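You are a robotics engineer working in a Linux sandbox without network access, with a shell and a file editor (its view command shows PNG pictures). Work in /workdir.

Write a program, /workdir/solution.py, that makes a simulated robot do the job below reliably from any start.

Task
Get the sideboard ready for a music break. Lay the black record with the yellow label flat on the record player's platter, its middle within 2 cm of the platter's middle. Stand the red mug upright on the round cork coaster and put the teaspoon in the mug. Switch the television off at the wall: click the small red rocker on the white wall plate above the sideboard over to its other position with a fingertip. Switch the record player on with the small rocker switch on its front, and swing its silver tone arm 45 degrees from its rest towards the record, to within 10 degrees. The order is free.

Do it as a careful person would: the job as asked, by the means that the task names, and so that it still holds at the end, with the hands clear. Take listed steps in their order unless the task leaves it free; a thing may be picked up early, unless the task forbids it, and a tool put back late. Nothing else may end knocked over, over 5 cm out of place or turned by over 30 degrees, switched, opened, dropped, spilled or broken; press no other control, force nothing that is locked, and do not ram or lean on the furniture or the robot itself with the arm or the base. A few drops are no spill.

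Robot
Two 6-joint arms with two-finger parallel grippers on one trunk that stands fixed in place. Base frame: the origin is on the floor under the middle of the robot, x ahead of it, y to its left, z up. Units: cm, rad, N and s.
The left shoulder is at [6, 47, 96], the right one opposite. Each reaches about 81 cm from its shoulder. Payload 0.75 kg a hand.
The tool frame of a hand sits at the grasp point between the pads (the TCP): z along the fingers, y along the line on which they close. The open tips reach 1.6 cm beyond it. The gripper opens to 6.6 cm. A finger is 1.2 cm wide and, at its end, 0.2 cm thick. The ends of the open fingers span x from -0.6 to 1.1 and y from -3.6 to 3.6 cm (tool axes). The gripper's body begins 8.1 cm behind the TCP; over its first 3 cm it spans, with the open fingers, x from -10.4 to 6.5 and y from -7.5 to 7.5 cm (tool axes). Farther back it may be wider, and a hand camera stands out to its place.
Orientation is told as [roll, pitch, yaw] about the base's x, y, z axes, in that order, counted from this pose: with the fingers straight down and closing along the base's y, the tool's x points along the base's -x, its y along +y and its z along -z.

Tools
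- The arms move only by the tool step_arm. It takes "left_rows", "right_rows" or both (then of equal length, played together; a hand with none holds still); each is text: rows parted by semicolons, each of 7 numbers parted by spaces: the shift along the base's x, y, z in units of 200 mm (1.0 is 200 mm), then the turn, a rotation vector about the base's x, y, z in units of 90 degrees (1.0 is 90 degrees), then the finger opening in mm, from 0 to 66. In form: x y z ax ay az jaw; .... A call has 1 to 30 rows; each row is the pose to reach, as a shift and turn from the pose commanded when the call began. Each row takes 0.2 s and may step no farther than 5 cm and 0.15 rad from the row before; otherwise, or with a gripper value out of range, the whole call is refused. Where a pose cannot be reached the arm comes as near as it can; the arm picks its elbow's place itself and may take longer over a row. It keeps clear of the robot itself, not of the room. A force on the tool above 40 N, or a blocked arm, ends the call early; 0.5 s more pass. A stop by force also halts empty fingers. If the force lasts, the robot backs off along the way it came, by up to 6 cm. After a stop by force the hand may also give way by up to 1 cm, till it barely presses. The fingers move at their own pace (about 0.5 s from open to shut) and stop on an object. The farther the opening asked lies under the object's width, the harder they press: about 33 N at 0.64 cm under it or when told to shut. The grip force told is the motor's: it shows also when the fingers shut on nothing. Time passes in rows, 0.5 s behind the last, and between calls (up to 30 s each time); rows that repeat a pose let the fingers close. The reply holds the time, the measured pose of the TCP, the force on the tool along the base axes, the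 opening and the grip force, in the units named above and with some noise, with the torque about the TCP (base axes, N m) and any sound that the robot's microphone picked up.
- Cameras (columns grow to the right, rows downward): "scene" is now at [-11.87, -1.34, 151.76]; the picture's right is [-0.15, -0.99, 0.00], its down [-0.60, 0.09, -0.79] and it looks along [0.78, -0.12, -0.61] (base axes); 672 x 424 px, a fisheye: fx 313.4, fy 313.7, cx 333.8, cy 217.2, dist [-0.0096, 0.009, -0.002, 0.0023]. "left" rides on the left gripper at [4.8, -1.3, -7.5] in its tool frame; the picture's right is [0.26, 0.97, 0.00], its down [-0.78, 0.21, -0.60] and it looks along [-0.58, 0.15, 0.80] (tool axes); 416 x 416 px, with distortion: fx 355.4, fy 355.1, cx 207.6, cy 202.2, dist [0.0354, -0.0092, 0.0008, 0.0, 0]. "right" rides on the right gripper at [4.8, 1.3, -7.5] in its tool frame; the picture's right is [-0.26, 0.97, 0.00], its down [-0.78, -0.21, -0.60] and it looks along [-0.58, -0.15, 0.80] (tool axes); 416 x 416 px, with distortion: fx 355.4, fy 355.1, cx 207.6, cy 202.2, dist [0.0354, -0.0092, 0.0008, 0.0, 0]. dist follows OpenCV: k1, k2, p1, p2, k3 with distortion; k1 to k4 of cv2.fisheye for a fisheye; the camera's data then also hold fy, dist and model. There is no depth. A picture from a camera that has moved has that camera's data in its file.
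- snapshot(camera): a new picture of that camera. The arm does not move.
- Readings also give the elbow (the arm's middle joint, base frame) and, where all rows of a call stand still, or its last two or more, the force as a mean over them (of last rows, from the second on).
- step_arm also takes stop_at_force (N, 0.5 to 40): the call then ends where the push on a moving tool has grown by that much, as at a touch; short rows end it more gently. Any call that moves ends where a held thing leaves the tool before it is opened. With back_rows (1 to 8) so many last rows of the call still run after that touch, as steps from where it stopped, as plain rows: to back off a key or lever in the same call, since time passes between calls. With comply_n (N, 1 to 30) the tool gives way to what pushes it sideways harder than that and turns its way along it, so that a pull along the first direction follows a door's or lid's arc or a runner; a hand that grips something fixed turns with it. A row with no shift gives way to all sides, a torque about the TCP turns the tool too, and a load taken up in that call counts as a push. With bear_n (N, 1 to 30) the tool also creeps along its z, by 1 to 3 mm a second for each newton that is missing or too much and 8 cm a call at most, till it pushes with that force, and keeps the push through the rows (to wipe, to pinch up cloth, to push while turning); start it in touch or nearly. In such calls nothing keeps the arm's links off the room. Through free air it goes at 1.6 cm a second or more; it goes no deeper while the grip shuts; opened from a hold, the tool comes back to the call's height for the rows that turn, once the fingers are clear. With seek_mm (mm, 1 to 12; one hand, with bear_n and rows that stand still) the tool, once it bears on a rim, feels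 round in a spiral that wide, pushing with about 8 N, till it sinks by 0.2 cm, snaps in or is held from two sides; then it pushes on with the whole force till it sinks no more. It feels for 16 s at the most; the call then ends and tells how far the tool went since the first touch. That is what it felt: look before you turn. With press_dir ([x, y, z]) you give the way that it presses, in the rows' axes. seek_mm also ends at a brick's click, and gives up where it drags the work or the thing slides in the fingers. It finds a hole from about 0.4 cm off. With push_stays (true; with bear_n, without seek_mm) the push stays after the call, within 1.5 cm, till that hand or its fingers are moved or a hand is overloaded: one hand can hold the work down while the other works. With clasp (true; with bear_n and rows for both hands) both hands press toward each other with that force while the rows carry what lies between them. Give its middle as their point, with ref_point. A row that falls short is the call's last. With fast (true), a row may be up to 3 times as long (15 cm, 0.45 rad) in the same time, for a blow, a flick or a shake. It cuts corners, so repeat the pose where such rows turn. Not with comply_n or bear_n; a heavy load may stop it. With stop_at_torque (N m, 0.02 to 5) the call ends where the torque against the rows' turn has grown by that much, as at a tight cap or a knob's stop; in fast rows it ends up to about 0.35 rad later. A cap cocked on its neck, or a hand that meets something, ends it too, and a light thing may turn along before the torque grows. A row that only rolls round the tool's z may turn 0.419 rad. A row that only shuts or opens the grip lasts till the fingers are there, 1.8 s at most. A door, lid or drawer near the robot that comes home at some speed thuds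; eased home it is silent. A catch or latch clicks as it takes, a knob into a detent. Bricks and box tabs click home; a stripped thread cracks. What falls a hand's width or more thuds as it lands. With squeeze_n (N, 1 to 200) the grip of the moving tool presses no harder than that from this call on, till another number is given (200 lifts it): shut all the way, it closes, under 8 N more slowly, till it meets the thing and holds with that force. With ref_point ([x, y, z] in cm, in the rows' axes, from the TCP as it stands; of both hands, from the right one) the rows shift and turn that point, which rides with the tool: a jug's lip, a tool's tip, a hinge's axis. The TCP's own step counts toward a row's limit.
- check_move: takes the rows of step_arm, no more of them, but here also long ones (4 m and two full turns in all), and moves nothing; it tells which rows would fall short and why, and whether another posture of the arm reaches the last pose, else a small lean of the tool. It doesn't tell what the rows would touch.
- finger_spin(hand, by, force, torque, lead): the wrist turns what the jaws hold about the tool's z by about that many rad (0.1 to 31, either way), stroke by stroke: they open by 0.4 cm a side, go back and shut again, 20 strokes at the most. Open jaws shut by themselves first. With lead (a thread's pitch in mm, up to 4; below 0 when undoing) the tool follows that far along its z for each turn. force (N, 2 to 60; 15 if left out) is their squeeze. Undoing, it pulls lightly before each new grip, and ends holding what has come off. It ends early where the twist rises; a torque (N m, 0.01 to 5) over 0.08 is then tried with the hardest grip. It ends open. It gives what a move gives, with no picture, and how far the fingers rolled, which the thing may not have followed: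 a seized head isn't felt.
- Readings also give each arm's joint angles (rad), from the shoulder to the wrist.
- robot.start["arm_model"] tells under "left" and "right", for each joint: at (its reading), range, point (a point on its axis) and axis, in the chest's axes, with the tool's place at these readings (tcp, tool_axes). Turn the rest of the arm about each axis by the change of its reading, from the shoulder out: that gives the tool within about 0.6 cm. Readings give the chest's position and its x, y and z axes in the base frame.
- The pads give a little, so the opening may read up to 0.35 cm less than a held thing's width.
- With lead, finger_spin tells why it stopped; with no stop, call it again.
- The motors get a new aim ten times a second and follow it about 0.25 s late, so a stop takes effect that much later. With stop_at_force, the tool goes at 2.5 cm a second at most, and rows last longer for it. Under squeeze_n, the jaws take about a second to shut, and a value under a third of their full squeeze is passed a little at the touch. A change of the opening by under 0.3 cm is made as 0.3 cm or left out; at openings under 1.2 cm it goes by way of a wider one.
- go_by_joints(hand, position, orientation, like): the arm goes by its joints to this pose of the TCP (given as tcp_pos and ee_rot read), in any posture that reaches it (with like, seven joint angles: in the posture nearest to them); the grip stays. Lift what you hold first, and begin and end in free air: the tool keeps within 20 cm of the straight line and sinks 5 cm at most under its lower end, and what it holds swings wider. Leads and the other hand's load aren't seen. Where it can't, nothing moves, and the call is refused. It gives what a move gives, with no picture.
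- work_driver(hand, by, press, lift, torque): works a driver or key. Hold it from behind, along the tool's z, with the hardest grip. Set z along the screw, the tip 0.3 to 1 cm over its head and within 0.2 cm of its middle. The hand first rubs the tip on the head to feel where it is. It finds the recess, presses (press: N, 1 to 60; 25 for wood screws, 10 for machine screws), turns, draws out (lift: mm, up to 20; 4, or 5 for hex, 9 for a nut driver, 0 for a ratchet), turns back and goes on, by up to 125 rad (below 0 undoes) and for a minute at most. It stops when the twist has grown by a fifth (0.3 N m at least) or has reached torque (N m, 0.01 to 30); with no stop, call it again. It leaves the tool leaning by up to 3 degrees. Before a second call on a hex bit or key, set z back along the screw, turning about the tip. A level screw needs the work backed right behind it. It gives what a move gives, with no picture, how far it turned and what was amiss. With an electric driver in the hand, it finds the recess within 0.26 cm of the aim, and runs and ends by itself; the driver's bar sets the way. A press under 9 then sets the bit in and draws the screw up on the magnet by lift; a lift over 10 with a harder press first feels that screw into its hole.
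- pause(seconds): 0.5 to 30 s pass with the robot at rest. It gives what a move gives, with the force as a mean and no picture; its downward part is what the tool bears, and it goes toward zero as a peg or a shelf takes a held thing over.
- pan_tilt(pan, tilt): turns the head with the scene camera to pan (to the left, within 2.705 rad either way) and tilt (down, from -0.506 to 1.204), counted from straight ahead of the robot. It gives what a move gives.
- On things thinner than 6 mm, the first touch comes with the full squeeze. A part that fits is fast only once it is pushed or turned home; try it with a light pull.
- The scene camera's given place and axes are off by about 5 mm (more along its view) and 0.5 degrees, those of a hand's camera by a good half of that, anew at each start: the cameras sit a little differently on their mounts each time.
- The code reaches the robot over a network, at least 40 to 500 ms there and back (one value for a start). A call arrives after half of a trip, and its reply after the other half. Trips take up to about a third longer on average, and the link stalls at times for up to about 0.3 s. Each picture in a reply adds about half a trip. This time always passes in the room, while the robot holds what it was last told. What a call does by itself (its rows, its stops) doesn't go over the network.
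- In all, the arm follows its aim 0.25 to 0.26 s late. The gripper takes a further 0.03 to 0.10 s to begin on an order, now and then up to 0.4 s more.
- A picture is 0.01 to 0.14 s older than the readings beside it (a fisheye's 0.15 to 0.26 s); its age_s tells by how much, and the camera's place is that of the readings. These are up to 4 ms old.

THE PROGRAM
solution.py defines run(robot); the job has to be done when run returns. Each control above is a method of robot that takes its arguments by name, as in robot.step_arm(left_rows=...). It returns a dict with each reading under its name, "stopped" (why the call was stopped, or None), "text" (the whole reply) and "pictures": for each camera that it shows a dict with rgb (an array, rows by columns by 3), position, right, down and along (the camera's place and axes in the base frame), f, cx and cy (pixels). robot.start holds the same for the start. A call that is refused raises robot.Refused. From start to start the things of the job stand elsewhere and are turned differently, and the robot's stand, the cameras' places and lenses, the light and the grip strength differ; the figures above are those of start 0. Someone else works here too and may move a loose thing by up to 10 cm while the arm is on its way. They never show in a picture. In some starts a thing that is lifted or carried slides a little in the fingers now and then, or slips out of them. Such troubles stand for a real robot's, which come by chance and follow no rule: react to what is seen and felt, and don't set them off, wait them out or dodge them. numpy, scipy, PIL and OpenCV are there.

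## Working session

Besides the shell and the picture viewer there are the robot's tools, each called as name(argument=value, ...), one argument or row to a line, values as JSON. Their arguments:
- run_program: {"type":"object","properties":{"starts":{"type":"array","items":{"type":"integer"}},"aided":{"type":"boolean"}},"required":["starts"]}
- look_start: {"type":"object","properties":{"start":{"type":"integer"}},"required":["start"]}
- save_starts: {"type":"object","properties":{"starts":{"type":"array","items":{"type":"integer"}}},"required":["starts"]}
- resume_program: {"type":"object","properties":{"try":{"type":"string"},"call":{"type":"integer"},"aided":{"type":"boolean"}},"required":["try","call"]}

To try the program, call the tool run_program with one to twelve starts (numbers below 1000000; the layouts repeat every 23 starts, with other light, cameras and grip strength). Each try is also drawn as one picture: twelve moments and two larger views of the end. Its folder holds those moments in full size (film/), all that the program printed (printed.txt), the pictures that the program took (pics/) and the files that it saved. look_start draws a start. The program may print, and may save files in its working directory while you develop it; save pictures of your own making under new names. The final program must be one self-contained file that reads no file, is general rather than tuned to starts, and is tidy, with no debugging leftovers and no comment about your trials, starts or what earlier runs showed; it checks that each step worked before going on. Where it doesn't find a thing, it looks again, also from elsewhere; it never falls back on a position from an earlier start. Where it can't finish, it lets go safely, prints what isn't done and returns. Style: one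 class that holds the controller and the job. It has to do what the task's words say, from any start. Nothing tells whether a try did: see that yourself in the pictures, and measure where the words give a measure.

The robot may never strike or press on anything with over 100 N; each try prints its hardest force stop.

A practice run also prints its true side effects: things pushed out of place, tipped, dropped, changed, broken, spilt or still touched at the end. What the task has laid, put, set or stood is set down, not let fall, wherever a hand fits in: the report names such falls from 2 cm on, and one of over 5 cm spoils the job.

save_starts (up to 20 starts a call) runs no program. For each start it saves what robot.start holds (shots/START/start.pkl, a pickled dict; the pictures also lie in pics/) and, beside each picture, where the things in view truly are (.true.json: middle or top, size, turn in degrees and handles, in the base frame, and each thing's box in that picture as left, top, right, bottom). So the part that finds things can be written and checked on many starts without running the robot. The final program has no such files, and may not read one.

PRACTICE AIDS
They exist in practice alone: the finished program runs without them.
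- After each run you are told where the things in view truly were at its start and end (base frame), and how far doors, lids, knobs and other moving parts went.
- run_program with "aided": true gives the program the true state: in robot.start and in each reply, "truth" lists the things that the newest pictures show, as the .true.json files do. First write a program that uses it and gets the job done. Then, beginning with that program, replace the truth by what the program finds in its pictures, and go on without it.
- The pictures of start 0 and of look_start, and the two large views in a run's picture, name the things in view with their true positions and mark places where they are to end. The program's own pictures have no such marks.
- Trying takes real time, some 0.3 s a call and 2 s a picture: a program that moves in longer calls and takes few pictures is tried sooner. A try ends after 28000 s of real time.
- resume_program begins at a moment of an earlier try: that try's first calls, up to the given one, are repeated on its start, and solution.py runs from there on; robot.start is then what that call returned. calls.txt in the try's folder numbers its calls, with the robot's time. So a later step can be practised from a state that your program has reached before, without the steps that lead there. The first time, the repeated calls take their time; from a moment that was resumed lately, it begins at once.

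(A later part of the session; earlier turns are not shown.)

```bash
cd /workdir/dev && cat d_job.py
```

```text
    # ------------------------------------------------------------ finding the things

    def enter(self, view, name):
        """Finds a thing in a picture, along with what belongs to it."""
        if not self.find(view, name):
            return False
        if name == 'player':
            self.put('tone arm', frame(TONE_PIVOT), np.zeros(6), 'player')
            self.put('player rocker', frame(PLAYER_ROCKER), [0.05] * 3 + [0, ROCKER_THROW, 0], 'player')
        if name == 'record' and self.place(name)[2] > BOARD + 3 and self.miss('record') > 25:
            self.put('jar', self.pose(name), np.zeros(6))
        if name == 'mug':
            pose = self.pose(name)
            yaw, _ = self.best_turn(view, pose, np.arange(0, 360, 5), 'red', HANDLE_LINE, body=SHAPES[name][0])
            self.put(name, pose @ spin(2, yaw), [0.4, 0.4, 0, 0, 0, 0])
        return True

    def best_turn(self, view, pose, yaws, cue, points, beside=(), body=None, measure=np.mean):
        """The turn about a pose's z at which points show a cue best, against those beside them, and how well."""
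        eye = self.place(view['camera'])

        def shown(points, yaw):
            world = apply(pose @ spin(2, yaw * DEG), points)
            pixels = self.pixels(view, world)
            seen = sample(view['free'], pixels) > 0.99
            if body:
                seen &= ~hidden_by(body['planes'] @ inverse(pose), 2 * world - eye, eye, 0.3)
            return np.where(seen, np.minimum(sample(view['cues'][cue], pixels), 0.5), np.nan)

        scores = [measure(np.nan_to_num(shown(points, yaw) - np.max([shown(side, yaw) for side in beside] or [0], 0)))
                  for yaw in yaws]
        scores = ndimage.gaussian_filter1d(scores, 1)
        return yaws[np.argmax(scores)] * DEG, scores.max()

    def survey(self):
        """Parks the arms and takes a picture with the head camera."""
        for hand in HANDS:
            self.park(hand)
        view = self.snapshot('scene')
        self.learn(view)
        return view

    def search(self, *names):
        """Finds things with the head camera, turned if need be, or else with the hands' cameras."""
        missing = names
        for pan, tilt in ((-0.15, 0.85), (0.35, 0.7), (-0.55, 0.7)):
            if missing:
                self.command('pan_tilt', pan=pan, tilt=tilt)
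                view = self.survey()
                missing = [name for name in missing if not self.enter(view, name)]
        for y in (-37, -57, -17, 3) if 'player' in self.nodes and 'wall plate' in self.nodes else ():
            target = apply(self.pose('player'), (0, y, 0))
            if missing and any(self.viewpoints(hand, target, 42, ALL_ROUND, 'room') for hand in HANDS):
                view = self.view_of(target, 42, 'room', ALL_ROUND)
                missing = [name for name in missing if not self.enter(view, name)]
        if missing:
            self.ruled_out.clear()
            raise RuntimeError('cannot find the ' + ' or the '.join(missing))

    def use(self, hand):
        """Gets an arm ready: its fingers open and the other arm parked."""
        self.park(HANDS[hand == 'right'])
        self.set_jaws(hand, WIDE)

    def calibrate(self, hand):
        """Learns an arm's own errors from its fingers and a few landmarks."""
        self.use(hand)
        self.park(hand)
        self.learn(self.snapshot(hand), [hand])
        options = [self.viewpoints(hand, apply(self.pose(name), point), 37, ALL_ROUND, name, least=7)
                   for name, point in (('player', (2, -4, 8)), ('record', (0, 0, 0))) if name in self.nodes]
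        used, good = [], 0
        for found in [found for found in options if found] * 6:
            used.append(max(found, key=lambda o: o[0] + 0.6 * min([2] + [np.linalg.norm(o[1] - q) for q in used]))[1])
            self.travel(hand, used[-1])
            good += bool(self.look(hand))
            if good == 3:
                return self.calibrated.add(hand)
        raise RuntimeError(f'the {hand} camera cannot make out the player')

    def view_of(self, target, distance, owner, sights):
        """Takes a picture of a point with a hand's camera, from a side not tried before."""
        for hand in sorted(HANDS, key=lambda h: np.linalg.norm(target - SHOULDER[h])):
            options = self.viewpoints(hand, target, distance, sights, owner)
            if options:
                break
        else:
            raise RuntimeError(f'neither hand can get a view of the {owner}')
        self.use(hand)
        tried = self.tried_views.setdefault(owner, [])
        tried.append(max(options, key=lambda o: o[0] - 0.15 * np.linalg.norm(o[1] - self.joints[hand])
                         - sum(np.linalg.norm(o[1] - q) < 0.7 for q in tried))[1])
        self.travel(hand, tried[-1])
        view = self.snapshot(hand)
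        self.learn(view, [name for name in LANDMARKS if name != owner])
        return view

    def inspect(self, name, sights=ALL_ROUND):
        """Measures a loose thing from close by, and returns the picture."""
        for attempt in range(6):
            if name not in self.nodes:
                self.search(name)
            place = self.place(name)
            view = self.view_of(place + UP * (MUG_HEIGHT - 2) * (name == 'mug'), 30, name, sights)
            if self.enter(view, name):
                self.measured[name] = self.pose(name)
                return view
            if attempt:
                self.ruled_out.setdefault(name, []).append(place)
        raise RuntimeError(f'cannot make out the {name}')

    # ------------------------------------------------------------ carrying

    def ways_to_place(self, hand, name, support, held, near, margin):
        """Ways to set down a thing held like this, as (score, tool poses, joints at their start), best first."""
        base, body, obstacles = self.pose(support), hand_points(JAWS_TO_LEAVE[name]), self.obstacles([name])
        around, load = self.obstacles([name, support]), hull_points(name, held)
        load = load[apply(inverse(held), load)[:, 2] > 0.5] if name == 'mug' else load[:0]
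        ways = []
        for liking, stroke in placings(name, held, support):
            poses = [base @ pose for pose in stroke]
            rated = self.rate(hand, poses, obstacles, body[body[:, 2] < -0.5], 0.5 * margin, 0.4 * margin)
            if rated:
                room = min(gap(around, apply(pose, load)) for pose in poses) if len(load) else 1
                score = rated[0] + liking - 0.12 * np.linalg.norm(rated[1][0] - near) + min(room, 1)
                ways += [(score, poses, rated[1][0])] if room > 0.2 * margin else []
        return sorted(ways, key=lambda way: -way[0])

    def plan(self, name, support):
        """The best way to take a thing so that it can be set down: (hand, tool poses on it, joints), or None."""
        pose, obstacles, picks = self.pose(name), self.obstacles([name]), []
        body = hand_points(JAWS_TO_TAKE[name])
        for hand, (liking, stroke) in itertools.product(HANDS, grasps(name)):
            rated = self.rate(hand, [pose @ p for p in stroke], obstacles, body[body[:, 2] < -0.5])
            if (rated and self.clearance(hand, rated[1][0], obstacles, hand_points(WIDE)) > 1
                    and (name != 'mug' or rated[1][-1][2] > BENT_ELBOW)):
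                picks.append((rated[0] + liking, hand, stroke, rated[1][0]))
        plans, good, margin = [], 0, 1.3 if support == 'free spot' else 1.0
        for score, hand, stroke, joints in sorted(picks, key=lambda pick: -pick[0]):
            ways = self.ways_to_place(hand, name, support, in_hand(name, stroke[-1]), joints, margin)
            plans += [(score + way[0], hand, stroke, joints, way[1]) for way in ways[:2]]
            good += bool(ways)
            if good == 25:
                break
        plans.sort(key=lambda plan: -plan[0])
        for _, hand, stroke, joints, placing in plans[:16]:
            lifted = self.joints_for(hand, raised(pose @ stroke[-1], LIFT[name]), joints)
            if lifted is not None and self.low_way(hand, name, in_hand(name, stroke[-1]), lifted, placing, 0.7):
                return hand, stroke, joints
        return plans[0][1:4] if plans else None

    def pick(self, name, hand, stroke, joints):
        """Goes to a thing, looks whether it is still there, takes it and lifts it."""
        self.use(hand)
        self.travel(hand, joints)
        self.loosen(name, [0.3, 0.3, 0, 0, 0, 0.02 * (name == 'spoon')])
        if name not in self.look(hand, name):
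            raise RuntimeError(f'the {name} is no longer where it was')
        _, near, grip = [self.pose(name) @ pose for pose in stroke]
        self.set_jaws(hand, JAWS_TO_TAKE[name])
        self.settle(hand, near)
        if self.glide(hand, grip, step=0.6, touch=True) > 0.9:
            raise RuntimeError(f'something is in the way at the {name}')
        self.glide(hand, self.pose(hand), touch=True)           # eases the fingertips off what they touch
        self.set_jaws(hand, 0)
        self.held[hand], self.taken_from = name, (grip, self.place(name)[2])
        self.put(name, in_hand(name, inverse(self.pose(name)) @ self.pose(hand)), [0.25] * 3 + [2 * DEG] * 3, hand)
        self.settle(hand, raised(grip, LIFT[name]), within=0.5)
        if not self.holds(hand):
            raise RuntimeError(f'the {name} is not in the fingers')

    def holds(self, hand):
        """Whether a hand still has its load, by the jaws' width and by sight; learns how the load sits."""
        name = self.held[hand]
        least, most = HELD_WIDTH[name]
        if not least < self.opening[hand] < most:
            return False
        self.loosen(name, [0.4] * 3 + [4 * DEG] * 3)
        return any(name in self.look(eye, name) for eye in (hand, 'scene')) or name != 'record'

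    def set_down(self, name, support, hand):
        """Takes the held thing to its place, lets go and draws back."""
        held = self.load_pose(hand)
        ways = self.ways_to_place(hand, name, support, held, self.joints[hand], margin=0.4)
        if not ways:
            raise RuntimeError(f'there is no way to set the {name} down')
        on_support = inverse(self.pose(support))
        stroke = self.bring(hand, [way[1:] for way in ways[:12]])
        if not self.holds(hand):
            raise RuntimeError(f'the {name} has left the fingers')
        self.look('scene', name)
        slid = held @ inverse(self.load_pose(hand))
        above, near, end = [self.pose(support) @ on_support @ pose @ slid for pose in stroke]
        self.settle(hand, above, near)
        self.glide(hand, end, step=0.5, touch=True)
        self.release(hand, self.place(support)[2] + TOP_OF[support] if support in TOP_OF else None)
        if support == 'platter':                # the lower finger sinks away from under the rim
            self.glide(hand, end, step=0.5, touch=True)
        self.withdraw(hand)

    def release(self, hand, level=None):
        """Opens the fingers. The thing then stands at this level; without one it has to be found anew."""
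        name, self.held[hand] = self.held[hand], None
        pose = self.pose(name)
        self.forget(name)
        if level is not None:
            self.put(name, frame((*pose[:2, 3], level)) @ spin(2, yaw_of(pose)), [0.6, 0.6, 0, 0, 0, 0])
        self.set_jaws(hand, JAWS_TO_LEAVE[name])

    def carry(self, name, support):
        """Moves a thing that has just been measured; False where neither arm can."""
        plan = self.plan(name, support)
        if plan is not None:
            self.pick(name, *plan)
            self.set_down(name, support, plan[0])
        return plan is not None

    def free_spots(self, name):
        """Places where the sideboard is seen to be bare, first those that both arms reach well."""
        view, obstacles = self.survey(), self.obstacles([name, 'room'])
        bare = colour_classes(view['rgb'])['bare']
        places = apply(self.pose('player'), block(np.arange(-12, 17, 4), np.arange(-72, -20, 4), [0]))
        places = [place for place in places
                  if gap(obstacles, place + np.vstack([drum(4.5, 0.1, 9), drum(2, 0.1, 9)])) > 1.5
                  and sample(bare, self.pixels(view, place + np.vstack([ring(4.5, 0), ring(2, 0)]))).mean() > 0.9]
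        return sorted(places, key=lambda place: max(np.linalg.norm(place - SHOULDER[hand]) for hand in HANDS))

    def set_aside(self, name, then):
        """Moves a thing to a free spot, such that it or another one can then be brought to its place."""
        node, places = self.nodes[name], self.free_spots(name)
        for place, yaw in itertools.product(places[:6], (0, 90, 180, 270, 45, 135, 225, 315)):
            self.put('free spot', frame(place) @ spin(2, yaw * DEG), np.zeros(6))
            self.nodes[name] = self.nodes['free spot']
            helps = gap(self.obstacles([name, 'room']), hull_points(name, self.pose(name))) > 1
            helps = helps and self.plan(then, GOES_TO[then]) is not None
            self.nodes[name] = node
            if helps and self.carry(name, 'free spot'):
                return
        raise RuntimeError(f'neither arm can bring the {then} to the {GOES_TO[then]}')

    def best_stroke(self, options, opening, name):
        """Of (liking, tool poses, tag) the best for either hand: (hand, tag, joints at its start)."""
        obstacles, body, rated = self.obstacles([name]), hand_points(opening), []
        for easy in (0.4, 0.25):
            for (liking, stroke, tag), hand in itertools.product(options, () if rated else HANDS):
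                entry = self.rate(hand, stroke, obstacles, body[body[:, 2] < -1], easy=easy)
                if entry and self.clearance(hand, entry[1][0], obstacles, hand_points(WIDE)) > 1:
                    rated.append((entry[0] + liking, hand, tag, entry[1][0]))
        if not rated:
            raise RuntimeError(f'cannot reach the {name}')
        hand, tag, joints = max(rated, key=lambda entry: entry[0])[1:]
        self.use(hand)
        self.travel(hand, joints)
        self.look(hand)
        return hand, tag

    def push_record(self):
        """Slides the record to the platter's middle, with two fingertips against its rim."""
        def stroke(tilt, roll):
            goal = self.place('platter')
            start = np.r_[self.place('record')[:2], goal[2]]
            azimuth = np.arctan2(goal[1] - start[1], goal[0] - start[0])
            tool = pointing((0, 0, 0), 0, tilt * DEG, roll * DEG)
            pad = apply(tool, np.linspace(*finger(1, 0, FINGER[:2]).reshape(2, 4, 3), 20).reshape(-1, 3))
            level = pad[:, 2].min() + 0.85
            leading = pad[np.argmax(pad[:, 0] - 4 * abs(pad[:, 2] - level)), 0]
            touching = spin(2, azimuth) @ frame((-np.sqrt(RECORD_RADIUS ** 2 - 4) - leading, 0, 0.1 - level)) @ tool
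            behind = frame(start - 1.3 * spin(2, azimuth)[:3, 0]) @ touching
            return [raised(backed(behind, 2), 4), raised(behind, 2), behind, frame(goal) @ touching]

        ways = itertools.product(range(-45, 66, 10), (0, 180))
        hand, way = self.best_stroke([(0, stroke(*way), way) for way in ways], 4.0, 'record')
        _, above, behind, end = stroke(*way)
        self.set_jaws(hand, 4.0)
        self.settle(hand, above, behind)
        self.glide(hand, end, step=0.5)
        back = frame(1.2 * unit(behind[:3, 3] - end[:3, 3])) @ end
        self.glide(hand, back, raised(back, 5))
        self.set_jaws(hand, WIDE)
        self.put('record', self.pose('platter'), [0.6, 0.6, 0, 0, 0, 0])

    # ------------------------------------------------------------ tone arm and rockers

    def tone_arm_angle(self):
        """Measures how far the tone arm stands from its rest, toward the record."""
        view = self.view_of(apply(self.pose('player'), TONE_PIVOT + (-8, 3, 0)), 34, 'tone arm', ALL_ROUND)
        tube = block(np.arange(-12.5, -2.5, 0.5), (-0.15, 0, 0.15), [0.8])
        yaw, clearness = self.best_turn(view, self.pose('player') @ frame(TONE_PIVOT), np.arange(-60, 6, 0.5),
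                                        'white', tube, [tube + (0, side, 0) for side in (-1.1, 1.1)])
        if clearness < 0.08:
            raise RuntimeError('cannot make out the tone arm')
        self.nodes['tone arm'] = ('player', frame(TONE_PIVOT) @ spin(2, yaw))
        return -yaw

    def swing_tone_arm(self, start):
        """Takes the tone arm lightly by its pin and leads it round."""
        def stroke(azimuth, tilt, roll):
            pins = [apply(self.pose('player') @ frame(TONE_PIVOT) @ spin(2, -angle), TONE_PIN + (0, 0, 0.2))
                    for angle in np.linspace(start, TONE_GOAL, 7)]
            arc = [backed(pointing(pin, azimuth * DEG, tilt * DEG, roll * DEG), TIP - 0.7) for pin in pins]
            return [raised(backed(arc[0], 4), 2), raised(arc[0], 2), *arc, raised(backed(arc[-1], 3), 5)]

        ways = itertools.product(range(-90, 91, 15), (15, 30, 45), (0, 180))
        hand, way = self.best_stroke([(-0.01 * way[1], stroke(*way), way) for way in ways], 3.0, 'tone arm')
        _, near, pin, *arc, _ = stroke(*way)
        self.set_jaws(hand, 3.0)
        self.settle(hand, near)
        self.settle(hand, pin)
        self.set_jaws(hand, 0, squeeze=12)
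        if not 0.4 < self.opening[hand] < 1.2:
            raise RuntimeError("the fingers missed the tone arm's pin")
        self.glide(hand, *arc)
        self.nodes['tone arm'] = ('player', frame(TONE_PIVOT) @ spin(2, -TONE_GOAL))
        self.set_jaws(hand, 2.6)
        self.withdraw(hand)

    def rocker_lean(self, name):
        """Measures from the side how a rocker leans: above zero where its lower half stands out."""
        view = self.view_of(self.place(name), 20, name, ASIDE)
        parent, seat = self.nodes[name]

        def fit(lean):
            self.put(name, frame(seat[:3, 3]) @ spin(1, lean), [0.1] * 3 + [0, 6 * DEG, 0], parent)
            errors, _, shares = self.match(view, [name])
            change = errors[self.slots[name]][4]
            return shares.get(name, 0) - abs(change), lean + change

        quality, lean = max(fit(side * ROCKER_THROW) for side in (1, 0, -1))
        fit(lean)
        if quality < 0.7 or not self.learn(view, [name]):
            raise RuntimeError(f'cannot make out how the {name} stands')
        return lean

    def press_rocker(self, name, side, force):
        """Presses the lower (1) or upper (-1) end of a rocker home with the shut fingertips."""
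        def stroke(tool):
            seat = frame(self.place(name)) @ spin(2, yaw_of(self.pose(name)))
            tips = apply(tool, np.vstack([finger(jaw, 0, FINGER[:1]) for jaw in (1, -1)]))
            leading = np.average(tips, 0, np.exp(8 * tips[:, 0]))
            end = apply(spin(1, side * ROCKER_THROW), (ROCKER[:, 0].min(), 0, -side * 0.8 * ROCKER[:, 2].max()))
            near, close, touching = (seat @ frame(end - leading - (short, 0, 0)) @ tool for short in (1.8, 0.4, 0))
            return [raised(backed(near, 2), 2), near, close, touching]

        def rake(tool):
            """The angle by which the fingers' upper side leans away from the rocker."""
            tips, roots = (apply(tool, np.vstack([finger(jaw, 0, FINGER[k:k + 1]) for jaw in (1, -1)])) for k in (0, 4))
            return np.arctan2(tips[:, 0] - roots[:, 0], roots[:, 2] - tips[:, 2]).min()

        tools = [pointing((0, 0, 0), *np.array(way) * DEG)
                 for way in itertools.product(range(-45, 46, 15), (35, 38, 45, 55, 65, 75), (0, 90, 180, -90))]
        options = [(20 * min(rake(tool), 24 * DEG) + tool[0, 2], stroke(tool), tool) for tool in tools]
        hand, tool = self.best_stroke(options, 0, name)
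        away, near, close, touching = stroke(tool)
        self.set_jaws(hand, 0)
        self.settle(hand, near)
        try:
            self.glide(hand, close, step=0.4)
            self.press(hand, unit(touching[:3, 3] - near[:3, 3]), 2.4, force)
        finally:
            self.glide(hand, near)
            self.glide(hand, away)
            self.set_jaws(hand, WIDE)

    # ------------------------------------------------------------ the job
    # Each chore looks first. It returns True if all is as it should be, and else does the next move.

    def find_things(self):
        self.search(*[name for name in ('player', 'wall plate', 'record', 'radio') if name not in self.nodes])
        view = self.survey()
        for name in ('mug', 'coaster', 'spoon'):
            self.enter(view, name)
        for hand in reversed(HANDS):
            if hand not in self.calibrated:
                self.calibrate(hand)
        return True

    def lay_record(self):
        self.inspect('record')
        on_platter = self.miss('record') < 7 and abs(self.place('record')[2] - self.place('platter')[2]) < 1.2
        if on_platter and self.miss('record') < 1.2:
            return True
        if on_platter:
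            self.push_record()
        elif not self.carry('record', 'platter'):
            self.inspect('mug')
            self.set_aside('mug', then='record')

    def stand_mug(self):
        if 'coaster' not in self.measured:
            self.inspect('coaster')
        view = self.inspect('mug', ABOVE if 'mug' in self.nodes and self.miss('mug') < 3 else ALL_ROUND)
        if self.miss('mug') < 8 and not self.enter(view, 'coaster'):    # it shows nowhere, so the mug hides it
            self.put('coaster', self.measured['coaster'], [0.3, 0.3, 0, 0, 0, 0])
        self.measured['coaster'] = self.pose('coaster')
        if self.miss('mug') < 1.3:
            return True
        if not self.carry('mug', 'coaster'):
            self.set_aside('mug', then='mug')

    def spoon_shows(self):
        """Measures the mug from above, and tells whether a grey handle stands out over its rim."""
        view = self.inspect('mug', ABOVE)
        classes = colour_classes(view['rgb'])
        view['cues']['grey'] = classes['metal'] * (1 - classes['brown']) / 2
        _, clearness = self.best_turn(view, self.pose('mug'), np.arange(0, 360, 2), 'grey', SPOON_IN_MUG,
                                      [SPOON_IN_MUG + (0, side, 0) for side in (-1.25, 1.25)],
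                                      measure=lambda contrasts: np.percentile(contrasts, 25))
        return clearness > 0.25

    def put_spoon_in(self):
        if 'spoon' in self.nodes:
            self.inspect('mug', ABOVE)
        elif self.spoon_shows() or self.spoon_shows():
            return True
        if 'coaster' in self.nodes and self.miss('mug') > 1.8:
            self.stand_mug()
        else:
            self.inspect('spoon')
            if not self.carry('spoon', 'mug'):
                self.set_aside('spoon', then='spoon')

    def set_tone_arm(self):
        angle = self.tone_arm_angle()
        if abs(angle - TONE_GOAL) < 6 * DEG:
            return True
        self.swing_tone_arm(angle)

    def switch(self, name):
        lean = self.rocker_lean(name)
        side = self.first_side.setdefault(name, np.sign(lean))
        if side * lean < -0.75 * ROCKER_THROW:
            return True
        self.presses[name] = self.presses.get(name, 0) + 1
        self.press_rocker(name, side, min(8 + 3 * self.presses[name], 17))

    def recover(self):
        """After trouble: what is still held goes back to where it was taken, and the hands draw clear."""
        for hand in HANDS:
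            if self.held[hand]:
                grip, level = self.taken_from
                above = raised(grip, LIFT[self.held[hand]])
                near = np.linalg.norm(self.place(hand) - above[:3, 3]) < 6
                if self.holds(hand) or (near and self.held[hand] == 'record'):
                    posture = self.joints_for(hand, above, self.joints[hand])
                    if not near and posture is not None:
                        self.bring(hand, [([above, grip], posture)])
                    self.glide(hand, above, grip, touch=True)
                    self.release(hand, level)
                else:
                    self.release(hand)
            if self.jaws[hand] != WIDE:
                self.set_jaws(hand, max(self.jaws[hand], 2.6))
                self.withdraw(hand)

    def see_through(self, chore, tries=12):
        """Repeats a chore till it is seen to be done; returns the last trouble if it never is."""
        troubles = ['it did not come right']
        for _ in range(tries):
            try:
                self.recover()
                if chore():
                    return None
            except (RuntimeError, self.robot.Refused) as error:
                troubles.append(str(error))
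                print('Trouble:', error)
                if troubles.count(str(error)) == 6:
                    break
        return troubles[-1]

    def work(self):
        loose = {'lay the record on the platter': self.lay_record,
                 'stand the mug on the coaster': self.stand_mug,
                 'put the teaspoon in the mug': self.put_spoon_in}
        television = {'switch the television off': lambda: self.switch('wall rocker')}
        player = {'swing the tone arm': self.set_tone_arm,
                  'switch the player on': lambda: self.switch('player rocker')}
        undone = dict.fromkeys({**loose, **television, **player}, self.see_through(self.find_things))

        def do(chores):
            undone.update({text: self.see_through(chore) for text, chore in chores.items()})

        if not any(undone.values()):
            do(loose)
            do(television)
            do(loose)                           # nothing may have been disturbed meanwhile
            if undone['lay the record on the platter']:
                undone.update(dict.fromkeys(player, 'the record has to lie on the platter first'))
            else:
                do(player)
        self.see_through(lambda: bool(self.survey()))
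        for text, trouble in undone.items():
            if trouble:
                print(f'Not done: {text} ({trouble}).')
```

```bash
cd /workdir/dev && cat b_model.py tail_dev.py
```

```text
class MusicBreak:
    """The controller and the job."""

    def __init__(self, robot):
        self.robot = robot
        self.joints, self.read, self.opening = {}, {}, {}
        self.nodes, self.slots = {}, {}         # name: (parent, pose on it); name: its errors' places
        self.errors, self.spread = np.zeros(0), np.zeros((0, 0))
        self.looked_from = {}
        self.take_readings(robot.start)
        self.put('room', np.eye(4), np.zeros(6))
        self.put('stand', np.eye(4), [0, 0, 1.0, 0, 0, 0])
        self.put('scene camera', np.eye(4), [0.6, 0.6, 1.0] + [0.6 * DEG] * 3, 'stand')
        for hand in HANDS:
            self.doubt(hand + ' joints', np.array([0.7, 0.7, 0.7, 2.6, 2.6, 3.6]) * DEG)
            self.doubt(hand + ' base', [0.5] * 3 + [0.5 * DEG] * 3)
            self.doubt(hand + ' play', PLAY)
            mount = inverse(self.read[hand]) @ camera_of(robot.start['pictures'][hand])
            self.put(hand + ' camera', mount, [0.3] * 3 + [0.35 * DEG] * 3, hand)
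        self.held, self.jaws = dict.fromkeys(HANDS), dict.fromkeys(HANDS, WIDE)
        self.aim = dict(self.joints)            # the joint angles last commanded
        self.heading = dict.fromkeys(HANDS, np.zeros(6))        # the way each joint last moved, -1 to 1
        self.extra_lags = dict.fromkeys(HANDS, np.zeros((2, 6)))
        self.calibrated, self.measured, self.tried_views, self.ruled_out = set(), {}, {}, {}
        self.taken_from, self.first_side, self.presses = None, {}, {}

    # ------------------------------------------------------------ the model

    def take_readings(self, reply):
        self.reply = reply
        for hand in HANDS:
            self.joints[hand] = np.delete(reply[hand + '_joint angles'], 2) * JOINT_SIGN[hand]
            turn = Rotation.from_euler('xyz', reply[hand + '_ee_rot']).as_rotvec()
            self.read[hand] = frame(reply[hand + '_tcp_pos'], turn) @ spin(1, np.pi)
            self.opening[hand] = reply[hand + '_gripper_width']

    def doubt(self, name, sigma):
        """Starts six errors anew, with these standard deviations or this covariance."""
        if name not in self.slots:
            self.slots[name] = slice(len(self.errors), len(self.errors) + 6)
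            self.errors, self.spread = np.pad(self.errors, (0, 6)), np.pad(self.spread, (0, 6))
        slot = self.slots[name]
        self.errors[slot] = self.spread[slot] = self.spread[:, slot] = 0
        self.spread[slot, slot] = np.diag(np.square(sigma)) if np.ndim(sigma) == 1 else sigma

    def loosen(self, name, sigma):
        self.spread[self.slots[name], self.slots[name]] += np.diag(np.square(sigma))

    def put(self, name, pose, sigma, parent=None):
        self.nodes[name] = (parent, pose)
        self.doubt(name, sigma)

    def forget(self, name):
        for other in [other for other, (parent, _) in self.nodes.items() if name in (other, parent)]:
            del self.nodes[other]
            self.doubt(other, np.zeros(6))

    def arm_base(self, hand, errors):
        """Where the arm is truly mounted, against where the readings take it to be."""
        base = errors[self.slots[hand + ' base']]
        return self.pose('stand', errors) @ frame(SHOULDER[hand] + base[:3], base[3:]) @ frame(-SHOULDER[hand])

    def pose(self, name, errors=None):
        """The true pose of a thing, a camera or a hand."""
        errors = self.errors if errors is None else errors
        if name in HANDS:
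            joints, play = self.joints[name], errors[self.slots[name + ' play']]
            bent = links(name, joints + errors[self.slots[name + ' joints']])[2] @ inverse(links(name, joints)[2])
            return self.arm_base(name, errors) @ bent @ self.read[name] @ frame(play[:3], play[3:])
        parent, pose = self.nodes[name]
        own = errors[self.slots[name]]
        pose = pose @ frame(own[:3], own[3:])
        return pose if parent is None else self.pose(parent, errors) @ pose

    def place(self, name):
        return self.pose(name)[:3, 3]

    def miss(self, name):
        """How far a thing is from where it belongs, seen from above."""
        return np.linalg.norm((self.place(name) - self.place(GOES_TO[name]))[:2])

    def held_by(self, name):
        return next((hand for hand in HANDS if self.held[hand] == name), None)

    def solids(self, without=()):
        """Every solid part as (thing's name, its planes in the base frame)."""
        return [(name, piece['planes'] @ inverse(self.pose(name)))
                for name in self.nodes if name not in without
                for piece in SHAPES.get(name, ()) if piece['planes'] is not None]

    def visible(self, points, eye, owner, margin=0.25):
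        seen = np.ones(len(points), bool)
        for name, planes in self.solids(without=(owner, 'room')):
            seen &= ~hidden_by(planes, points, eye, margin)
        return seen

    # ------------------------------------------------------------ seeing

    def snapshot(self, eye):
        """Takes a picture and prepares it for matching."""
        picture = self.robot.snapshot(camera=eye)['pictures'][eye]
        rgb = cv2.GaussianBlur(picture['rgb'].astype(np.float32), (0, 0), 0.7)
        level = max(np.percentile(rgb.mean(-1), 75), 50)
        cues = {cue: rgb @ np.float32(weights) / level for cue, weights in CUES.items()}
        view = {'eye': eye, 'camera': eye + ' camera', 'picture': picture, 'rgb': rgb, 'cues': cues}
        if eye in HANDS:
            self.read[eye] = camera_of(picture) @ inverse(self.nodes[view['camera']][1])
            self.fade_play(eye)
        else:
            self.nodes['scene camera'] = ('stand', camera_of(picture))
        self.mask_hands(view)
        return view

    def fade_play(self, hand):
        """What was learnt of a hand's small errors holds only near the posture where it was seen."""
        moved = np.linalg.norm(self.joints[hand] - self.looked_from.get(hand, np.inf))
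        kept, slot = np.exp(-moved / 0.8 - 0.03), self.slots[hand + ' play']
        self.errors[slot] *= kept
        self.spread[slot] *= kept
        self.spread[:, slot] *= kept
        self.loosen(hand + ' play', PLAY * np.sqrt(1 - kept ** 2))
        self.looked_from[hand] = self.joints[hand]

    def mask_hands(self, view, without=()):
        """Marks where the robot's own fingers and arms cover the picture."""
        covered = np.zeros(view['rgb'].shape[:2], np.uint8)
        to_camera = inverse(self.pose(view['camera']))
        for hand in set(HANDS if view['eye'] == 'scene' else [view['eye']]).difference(without):
            tool = self.pose(hand)
            pieces = [apply(tool, finger(side, self.opening[hand], FINGER[k:k + 2]))
                      for side in (1, -1) for k in range(4)]
            if view['eye'] == 'scene':
                elbow, wrist, _ = links(hand, self.joints[hand])
                cube = block((-3, 3), (-3, 3), (-3, 3))
                pieces += [apply(tool, GRIPPER_BODY), np.vstack([apply(elbow, cube), apply(wrist, cube)])]
            for corners in pieces:
                corners = apply(to_camera, corners)
                corners[:, 2] = np.maximum(corners[:, 2], 0.5)
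                cv2.fillConvexPoly(covered, cv2.convexHull(project(view['picture'], corners).astype(np.int32)), 1)
        view['free'] = np.zeros(covered.shape, np.float32)
        view['free'][3:-3, 3:-3] = 1 - cv2.dilate(covered, np.ones((9, 9)))[3:-3, 3:-3]

    def pixels(self, view, points):
        return project(view['picture'], apply(inverse(self.pose(view['camera'])), points))

    def outlines(self, view, names):
        """Unhidden outline points near the picture: (thing, cue, points, directions, middle) for each part."""
        eye, size = self.place(view['camera']), np.array(view['free'].shape[::-1])
        pieces = [(name, piece) for name in names for piece in SHAPES[name] if piece['cue']]
        found = []
        for name, piece in pieces:
            pose = self.pose(name)
            points, along = outline(piece['corners'], apply(inverse(pose), eye), 0.012)
            world = apply(pose, points)
            keep = (points[:, 2] >= piece['above']) & (abs(self.pixels(view, world) - size / 2) < size * 0.65).all(1)
            keep &= self.visible(world, eye, name)
            if keep.sum() >= 4:
                found.append((name, piece['cue'], points[keep], along[keep], piece['corners'].mean(0)))
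        return found

    def drawn(self, view, outlines, errors, normals=False):
        """Where the outlines fall in the picture, and on request their outward normals."""
        to_camera = inverse(self.pose(view['camera'], errors))
        poses = {name: to_camera @ self.pose(name, errors) for name in {entry[0] for entry in outlines}}
        pixels = project(view['picture'], np.vstack([apply(poses[name], points) for name, _, points, _, _ in outlines]))
        if not normals:
            return pixels
        ahead, within = (project(view['picture'], np.vstack(points)) - pixels for points in zip(*[
            (apply(poses[name], points + 0.01 * along), apply(poses[name], points + 0.01 * (middle - points)))
            for name, _, points, along, middle in outlines]))
        across = unit(np.c_[ahead[:, 1], -ahead[:, 0]])
        return pixels, across * np.where((across * within).sum(1) > 0, -1, 1)[:, None]

    def linearise(self, view, names, root, guess):
        """The outlines at a guess, with the slopes of their pixels along the columns of root."""
        prior, self.errors = self.errors, self.errors + root @ guess
        self.mask_hands(view, names)
        outlines, errors = self.outlines(view, names), self.errors
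        self.errors = prior
        if not outlines:
            return None
        pixels = self.drawn(view, outlines, errors)
        slopes = np.stack([(self.drawn(view, outlines, errors + 0.01 * column) - pixels) / 0.01 for column in root.T], -1)
        owners, cues = (np.concatenate([[entry[k]] * len(entry[2]) for entry in outlines]) for k in (0, 1))
        sizes = np.concatenate([[len(entry[2])] * len(entry[2]) for entry in outlines])
        return outlines, slopes, owners, cues, sizes

    def rough_match(self, view, outlines, slopes, cues):
        """Tries a grid of guesses along the three ways in which the outlines are least certain."""
        pixels, normals = self.drawn(view, outlines, self.errors, normals=True)
        use = cues != 'seam'
        if not use.any():
            return np.zeros(slopes.shape[2])
        blur = 1.5 if view['eye'] == 'scene' else 4.0
        _, sizes, ways = np.linalg.svd(slopes[use].reshape(-1, slopes.shape[2]), full_matrices=False)
        counts = np.minimum(3 * sizes[:3] / np.sqrt(use.sum()) / blur, [16, 16, 4]).astype(int)
        guesses = block(*[np.arange(-n, n + 1) * 3 / max(n, 1) for n in counts]) @ ways[:3]
        score = -0.3 * (guesses ** 2).sum(1)
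        size = np.array(view['free'].shape[::-1])
        for cue in set(cues[use]):
            soft, rows = cv2.GaussianBlur(view['cues'][cue], (0, 0), blur), cues == cue
            slope = np.dstack(np.gradient(soft)[::-1]) * (2.5 * blur * view['free'])[..., None]
            at = np.clip(np.rint(pixels[rows] + np.einsum('nij,gj->gni', slopes[rows], guesses)), 0, size - 1).astype(int)
            score += np.clip(-(slope[at[..., 1], at[..., 0]] * normals[rows]).sum(-1) / 0.3, -0.5, 1).sum(1)
        return guesses[np.argmax(score)]

    def match(self, view, names):
        """Fits the model to a picture: the new errors, their spread, and each thing's share of good points."""
        values, vectors = np.linalg.eigh(self.spread)
        root = vectors[:, values > 1e-11] * np.sqrt(values[values > 1e-11])
        guess = np.zeros(root.shape[1])
        model = self.linearise(view, names, root, guess)
        if model is not None:
            guess = self.rough_match(view, model[0], model[1], model[3])
        for windows in ((6, 4), (3, 2, 2)) if view['eye'] == 'scene' else ((16, 11, 7), (5, 3, 3)):
            model = self.linearise(view, names, root, guess)
            if model is None:
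                return self.errors, self.spread, {}
            outlines, slopes, owners, cues, sizes = model
            for window in windows:
                pixels, normals = self.drawn(view, outlines, self.errors + root @ guess, normals=True)
                offsets, there = edge_offsets(view, cues, pixels, normals, window)
                free = sample(view['free'], pixels) > 0.99
                shown = [name for name in names if (free & (owners == name)).sum() >= 8]
                there &= np.isin(owners, shown)
                rows = np.einsum('ni,nij->nj', normals, slopes)
                wanted, left = offsets + rows @ guess, offsets
                for _ in range(4):
                    weights = there * np.minimum(1, 12 / sizes) / (1 + (3 * left / window) ** 2) / (window / 4) ** 2
                    knowledge = np.eye(len(guess)) + rows.T @ (weights[:, None] * rows)
                    guess = np.linalg.solve(knowledge, rows.T @ (weights * wanted))
                    left = wanted - rows @ guess
        good = there & (abs(left) < (0.9 if view['eye'] == 'scene' else 1.8))
        shares = {name: good[free & (owners == name)].mean() for name in shown}
        view['fit'] = (pixels, good, free, cues, owners, left, normals, guess @ guess)
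        if guess @ guess > 45:
            shares = {name: min(share, 0.49) - (name in GOES_TO) for name, share in shares.items()}
        return self.errors + root @ guess, root @ np.linalg.solve(knowledge, root.T), shares

    def learn(self, view, names=LANDMARKS):
        """Takes in the things that a picture confirms and returns their names."""
        names = [name for name in dict.fromkeys(names) if name in self.nodes]
        if 'platter' in names and 'record' in self.nodes and not self.held_by('record') and self.miss('record') < 10:
            names.remove('platter')
        while names:
            errors, spread, shares = self.match(view, names)
            view['shares'] = {**view.get('shares', {}), **shares}
            if not shares:
                break
            worst = min(shares, key=shares.get)
            if shares[worst] >= 0.5:
                self.errors, self.spread = errors, (spread + spread.T) / 2
                return set(shares)
            names = [name for name in shares if name != worst]
        return set()

    def look(self, eye, *names):
        return self.learn(self.snapshot(eye), LANDMARKS + names)

    def overhead(self, view, colour, height):
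        """A colour class as a plan of the level at this height."""
        if 'classes' not in view:
            view['classes'] = colour_classes(view['rgb'])
        pixels = self.pixels(view, np.dstack([PLAN, np.full(PLAN.shape[:2], height)]))
        return cv2.remap(view['classes'][colour] * view['free'], pixels.astype(np.float32), None, cv2.INTER_LINEAR)

    def candidates(self, view, name, height=BOARD):
        """The few poses at which a picture looks most like the thing, as (score, pose), best first."""
        yaws, patches = PATTERNS[name]
        plans = [self.overhead(view, colour, height + above) for colour, above, _, _ in patches]
        scores = np.ones((len(yaws),) + PLAN.shape[:2], np.float32)
        for score, yaw in zip(scores, yaws):
            for plan, (_, _, cells, enough) in zip(plans, patches):
                cells = np.rint(cells @ spin(2, yaw * DEG)[:2, :2].T / CELL).astype(int)
                reach = abs(cells).max()
                kernel = np.zeros((2 * reach + 1,) * 2, np.float32)
                np.add.at(kernel, tuple((cells + reach).T), 1 / len(cells))
                score *= np.clip(cv2.filter2D(plan, -1, kernel, borderType=cv2.BORDER_CONSTANT) / enough, 0, 1)
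        found = []
        while len(found) < 3 and scores.max() > 0.12:
            k, i, j = np.unravel_index(np.argmax(scores), scores.shape)
            found.append((scores.max(), frame((*PLAN[i, j], height)) @ spin(2, yaws[k] * DEG)))
            scores[:, np.linalg.norm(PLAN - PLAN[i, j], axis=-1) < 6] = 0
        return found

    def along_sight(self, view, place, sigma):
        """The covariance of a place that is known across the line of sight and little along it."""
        sight = np.r_[unit(place - self.place(view['camera'])), 0, 0, 0]
        return np.diag([0.5, 0.5, 0.5, 0, 0, 0]) + sigma ** 2 * np.outer(sight, sight)

    def find(self, view, name):
        """Searches a whole picture for a thing and enters it in the model."""
        self.forget(name)
        if name == 'wall plate':
            return self.find_wall_plate(view)
        levels = (0, 3, 6, 7.5, 9, 12) if name == 'record' else (0,)
        found = [entry for level in levels for entry in self.candidates(view, name, BOARD + level)]
        faint = name == 'radio' or (name in ('coaster', 'mug', 'spoon') and view['eye'] == 'scene')
        if faint:
            found = [entry for entry in found if all(np.linalg.norm(entry[1][:2, 3] - place[:2]) > 3
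                                                     for place in self.ruled_out.get(name, ()))]
        for score, pose in sorted(found, key=lambda entry: -entry[0])[:3]:
            turns = 5 * DEG * (name in ('player', 'spoon'))
            sigma = self.along_sight(view, pose[:3, 3], 4) if name == 'record' else [1, 1, 0, 0, 0, turns]
            self.put(name, pose, sigma)
            if name == 'player':
                self.put('platter', frame(PLATTER), np.zeros(6), 'player')
            if name == 'mug' and 'coaster' in self.nodes and self.miss('mug') < 6:
                self.put(name, raised(pose, COASTER_HEIGHT), sigma)
            view.setdefault('scores', {})[name] = score
            if score > 0.15 if faint else name in self.learn(view, [name] + ['platter'] * (name == 'player')):
                return True
        self.forget(name)
        return False

    def find_wall_plate(self, view):
        """The wall rocker is a small red spot amid white, on the wall behind the sideboard."""
        depth = np.nonzero(self.overhead(view, 'bare', BOARD).sum(1) * CELL > 15)[0]
        count, labels = cv2.connectedComponents(view['classes']['red'].astype(np.uint8))
        camera = self.pose(view['camera'])
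        for label in range(1, count if len(depth) else 0):
            sight = camera[:3, :3] @ ray_of(view['picture'], np.argwhere(labels == label).mean(0)[::-1])
            place = camera[:3, 3] + sight * (PLAN[depth[-1], 0, 0] - 2 - camera[0, 3]) / sight[0]
            around = self.pixels(view, place + ring(3.0, 0)[:, [2, 0, 1]])
            if place[2] > BOARD + 12 and sample(view['classes']['pale'], around).mean() > 0.85:
                self.put('wall plate', frame(place), self.along_sight(view, place, 2))
                self.put('wall rocker', np.eye(4), [0, 0, 0, 0, ROCKER_THROW, 0], 'wall plate')
                if self.learn(view, ['wall rocker']):
                    return True
        self.forget('wall plate')
        return False

import pickle, traceback, time
class Dev(MusicBreak):
    "practice only: logs calls and views"
    LOG, VIEWS = [], []
    def say(self, *a): print(f"[{self.reply['t']:.0f}]", *a, file=self.out, flush=True)
    def command(self, call, **k):
        try: r = super().command(call, **k)
        except self.robot.Refused as e:
            self.say('REFUSED', e, np.round(k.get('like', 0), 2), 'from', self.joints[k.get('hand', 'right')]); raise
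        self.LOG.append((call, k, {n: v for n, v in r.items() if n != 'pictures'}))
        h = k.get('hand') or ('left' if 'left_rows' in k else 'right')
        tx = r['text']; snd = [l for l in tx.split('\n') if 'sound' in l.lower() or 'click' in l or 'thud' in l]
        self.say(' ', len(self.LOG), call[:4], h[0], self.place(h).round(2), 'jaw', self.opening[h], 'F', r[h + '_ft_force'], r['stopped'] or '', *snd)
        return r
    def snapshot(self, eye):
        v = super().snapshot(eye); v['n'] = len(self.VIEWS)
        self.VIEWS.append(dict(eye=eye, picture=v['picture'], fits=[], reply={n: x for n, x in self.reply.items() if n != 'pictures'}, before=self.state()))
        return v
    def state(self):
        import copy
        return copy.deepcopy({k: v for k, v in self.__dict__.items() if k not in ('robot', 'out', 'reply')})
    def learn(self, view, names=LANDMARKS):
        view.pop('fit', None); view['shares'] = {}
        ok = super().learn(view, names)
        if 'fit' in view:
            self.VIEWS[view['n']]['fits'].append(dict(fit=view['fit'], ok=ok, poses={n: self.pose(n) for n in [*self.nodes, *HANDS]}))
            self.say('view', view['n'], view['eye'], {k: round(float(x), 2) for k, x in view['shares'].items()}, 'z2 %.0f' % view['fit'][-1], 'ok' if ok else 'NONE')
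        return ok
    def find(self, view, name):
        ok = super().find(view, name)
        self.say('find', view['n'], name, ok, 'score %.2f' % view.get('scores', {}).get(name, 0), *((self.place(name).round(2), round(yaw_of(self.pose(name)) / DEG)) if ok else ()))
        return ok
    def best_turn(self, view, pose, yaws, cue, *a, **k):
        r = super().best_turn(view, pose, yaws, cue, *a, **k); self.say('turn', view['n'], cue, '%.1f %.2f' % (r[0] / DEG, r[1])); return r
    def match(self, view, names):
        r = super().match(view, names)
        if len(names) == 1 and 'rocker' in names[0] and view['eye'] != 'scene': self.say('   match', r[2])
        return r
    def see_through(self, chore, **k):
        def logged():
            try: return chore()
            except Exception as e:
                self.say('!!', repr(e)); raise
        return super().see_through(logged, **k)
    def glide(self, hand, *goals, **k):
        d = super().glide(hand, *goals, **k)
        self.say('   glide err', (self.place(hand) - goals[-1][:3, 3]).round(2), 'rot %.1f' % (np.linalg.norm(turn_of(inverse(self.pose(hand)) @ goals[-1])) / DEG))
        return d
def _wrap(n):
    def f(self, *a, **k):
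        self.say('>>', n, *[x for x in a if isinstance(x, (str, float))])
        r = getattr(MusicBreak, n)(self, *a, **k)
        if isinstance(r, (int, float, bool, np.floating, np.bool_)): self.say('<<', n, r)
        return r
    return f
for _n in 'inspect push_record set_aside pick set_down swing_tone_arm tone_arm_angle rocker_lean press_rocker search holds lay_record stand_mug put_spoon_in all_in_place'.split():
    if hasattr(MusicBreak, _n): setattr(Dev, _n, _wrap(_n))
ONLY = []
def run(robot):
    np.set_printoptions(precision=2, suppress=True, linewidth=200)
    Dev.out = open('trace.txt', 'w'); Dev.LOG, Dev.VIEWS = [], []
    job = Dev(robot)
    try:
        if ONLY:
            job.see_through(job.find_things)
            for c in ONLY: print(c, job.see_through((lambda: job.switch(c)) if 'rocker' in c else getattr(job, c)))
        else: job.work()
    except Exception:
        print(traceback.format_exc()[-700:])
    pickle.dump(dict(start=robot.start, log=Dev.LOG, views=Dev.VIEWS, end=job.state()), open('log.pkl', 'wb'))
```

```bash
cd /workdir/dev && cat tr.sh; sh tr.sh 017_start217 60 170 'glide err' | cut -c1-170; cat k28.py; cat rv.py
```

```text
# tr.sh run from to : trace between robot times, without the plain moves unless $4
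awk -v a=$2 -v b=$3 '{t=substr($1,2)+0} t>=a&&t<=b' /workdir/runs/$1/trace.txt | sed 's/np.float64//g; s/  */ /g' | grep -v "${4:-^$}" | grep -v '{} z2 0 NONE' | cut -c1-170
[60] 19 step r [ 53.03 -26.27 78.78] jaw 0.09 F [-7.0, -7.5, 9.2] 
[61] 20 step r [ 52.9 -26.22 83.25] jaw 0.07 F [8.8, 8.9, -13.4] 
[61] >> holds right
[61] view 12 right {'record': 0.94} z2 0 ok
[61] << holds True
[61] >> set_down record platter right
[65] 21 go_b r [46.86 2.66 92.6 ] jaw 0.07 F [-0.1, -1.6, -7.8] 
[66] 22 go_b r [45.08 11.23 84.7 ] jaw 0.07 F [-7.4, -16.2, 7.6] 
[66] >> holds right
[66] view 13 right {'platter': 0.92, 'record': 0.94} z2 3 ok
[66] << holds True
[66] view 14 scene {'player': 1.0, 'wall rocker': 1.0, 'record': 0.86} z2 1 ok
[70] 23 step r [45.1 11.05 81.75] jaw 0.07 F [-8.6, -17.7, 7.1] 
[73] 24 step r [45.07 11.63 78.89] jaw 0.39 F [-9.6, -15.3, 11.7] 
[74] 25 step r [44.96 11.39 77.76] jaw 2.99 F [-1.6, -1.9, 4.3] 
[76] 26 step r [45.04 11.06 77.38] jaw 2.99 F [-0.7, -1.1, 4.4] 
[79] 27 step r [40.34 7.68 82.49] jaw 2.99 F [7.7, 14.1, -11.0] 
[80] 28 step r [40.28 7.63 82.5 ] jaw 6.6 F [6.3, 16.5, -11.4] 
[80] >> lay_record
[80] >> inspect record
[83] 29 go_b r [ 54.85 -23.17 105.23] jaw 6.6 F [16.0, 6.6, -0.3] 
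[85] 30 go_b r [ 30.28 -56.77 110.96] jaw 6.6 F [9.2, -3.4, 5.6] 
[87] 31 go_b l [43.1 21.4 95.21] jaw 6.6 F [-15.5, 9.1, -2.2] 
[87] view 15 left {'player': 0.86} z2 1 ok
[87] view 15 left {'record': 0.91} z2 6 ok
[87] find 15 record True score 0.99 [50.97 16.31 76.89] 0
[87] >> push_record
[90] 32 go_b l [40.46 15.8 83.33] jaw 6.6 F [3.1, -2.6, 6.5] 
[90] view 16 left {'player': 0.93, 'record': 0.88} z2 10 ok
[92] 33 step l [40.66 16.18 83.1 ] jaw 4.0 F [-0.2, 1.8, 4.6] 
[95] 34 step l [40.71 15.85 77.27] jaw 4.0 F [0.8, -2.9, 4.9] 
[97] 35 step l [42.93 16.04 77.19] jaw 4.0 F [-14.3, 12.4, 3.6] 
[99] 36 step l [41.99 15.89 82.15] jaw 4.0 F [-2.1, 1.5, -9.4] 
[100] 37 step l [42.05 15.85 82.4 ] jaw 6.6 F [5.5, -5.9, -7.0] 
[100] >> lay_record
[100] >> inspect record
[102] 38 go_b l [42.57 16.85 95.11] jaw 6.6 F [13.5, -12.0, -0.4] 
[102] view 17 left {'player': 0.95} z2 0 ok
[102] view 17 left {'record': 0.88} z2 7 ok
[102] find 17 record True score 0.97 [51.62 16.35 76.69] 0
[102] << lay_record True
[102] >> stand_mug
[102] >> inspect coaster
[106] 39 go_b l [ 30.75 54.78 110.57] jaw 6.6 F [11.6, 2.2, 7.8] 
[108] 40 go_b r [ 54.89 -18.51 87.59] jaw 6.6 F [-18.0, -6.5, 0.5] 
[108] view 18 right {'coaster': 0.86} z2 2 ok
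[108] find 18 coaster True score 0.81 [ 62.68 -12.3 69. ] 0
[108] >> inspect mug
[112] 41 go_b r [ 40.19 -41.65 96.51] jaw 6.6 F [16.1, 3.3, -0.5] 
[112] view 19 right {'mug': 0.85} z2 2 ok
[112] find 19 mug True score 0.40 [ 38.29 -46.06 69. ] 0
[112] turn 19 red 50.0 0.03
[112] >> pick mug right
[118] 42 go_b r [ 34.29 -45.73 83.93] jaw 6.6 F [11.5, 2.5, -5.3] 
[118] view 20 right {'mug': 0.83} z2 0 ok
[120] 43 step r [ 34.28 -45.75 83.92] jaw 3.61 F [11.5, 3.0, -5.5] 
[122] 44 step r [ 34.65 -46.73 80.59] jaw 3.61 F [2.4, 2.4, 6.5] 
[124] 45 step r [ 34.69 -47.08 77.26] jaw 3.61 F [-7.0, -0.5, 7.1] 
[125] 46 step r [ 34.72 -47.07 77.25] jaw 3.61 F [-3.8, -1.9, 2.8] 
[127] 47 step r [ 34.77 -47.02 77.25] jaw 0.6 F [-4.9, -3.0, 2.6] 
[128] 48 step r [ 34.82 -46.92 80.08] jaw 0.57 F [1.4, -0.2, -13.7] 
[128] >> holds right
[128] view 21 right {'mug': 0.79} z2 3 ok
[128] << holds True
[128] >> set_down mug coaster right
[138] 49 step r [ 51.4 -27.73 79.72] jaw 0.6 F [-16.4, -8.1, 0.3] 
[143] 50 step r [ 62.67 -15.77 79.21] jaw 0.6 F [-20.6, -13.1, 0.1] 
[145] 51 step r [ 62.89 -15.97 79.58] jaw 0.57 F [3.4, 2.8, 0.8] stopped in row 2 (right hand): the force on the tool passed its limit at 40 N (the readings are from afte
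[145] !! RuntimeError('the right arm was stopped in row 2 (right hand): the force on the tool passed its limit at 40 N (the readings are from after the stop); the command
[145] >> holds right
[145] view 22 right {'mug': 0.96} z2 2 ok
[145] << holds True
[154] 52 step r [ 44.8 -35.48 78.05] jaw 0.57 F [13.4, 6.6, -12.2] 
[158] 53 step r [ 35.06 -46.55 78.69] jaw 0.57 F [9.7, 2.1, -13.5] 
[160] 54 step r [ 34.71 -46.68 79. ] jaw 0.57 F [-1.3, -1.9, -13.7] 
[161] 55 step r [ 35.33 -46.44 79.25] jaw 0.57 F [-1.0, -1.6, -13.3] 
[163] 56 step r [ 34.79 -46.75 77.24] jaw 0.6 F [-4.6, -1.3, 3.1] stopped in row 6 (right hand): the force on the tool passed its limit at 44 N (the readings are from aft
[163] >> holds right
[163] view 23 right {'mug': 0.82} z2 3 ok
[163] << holds True
[167] 57 step r [ 34.54 -47.11 77.23] jaw 0.57 F [-2.0, 3.2, 18.8] 
[168] 58 step r [ 34.5 -47.13 76.94] jaw 3.38 F [2.5, 0.4, 6.3] 
from rv import *
L=load(sys.argv[1]);m,v=redo(L,int(sys.argv[2]));h=v['eye'];n=m.held[h];m.learn(v,LANDMARKS+(n,));held=m.load_pose(h)
ways=m.ways_to_place(h,n,sys.argv[3],held,m.joints[h],.4);print(len(ways))
for w in ways[:12]:
    way=m.low_way(h,n,held,m.joints[h],w[1],.4)
    if way: break
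q=m.joints[h];last=m.pose(h)
for g in way:
    for p in line(last,g):
        q2=m.joints_for(h,p,q)
        if q2 is None or abs(q2-q).max()>.8: print('BAD',q,q2)
        q=q2
    print(q,round(comfort(q),2));last=g
"replays a logged view: m,view=redo(L,k)"
from off import *
import copy
def load(run): return pickle.load(open(f'/workdir/runs/{run}/log.pkl','rb'))
def redo(L,k):
    v=L['views'][k];rb=Fake(L['start']);m=MusicBreak(rb);m.__dict__.update(copy.deepcopy(v['before']));m.reply=v['reply'];rb.pic=v['picture']
    if 'player' in m.nodes and 'platter' not in m.nodes: m.put('platter',frame(PLATTER),np.zeros(6),'player')
    return m,m.snapshot(v['eye'])
```

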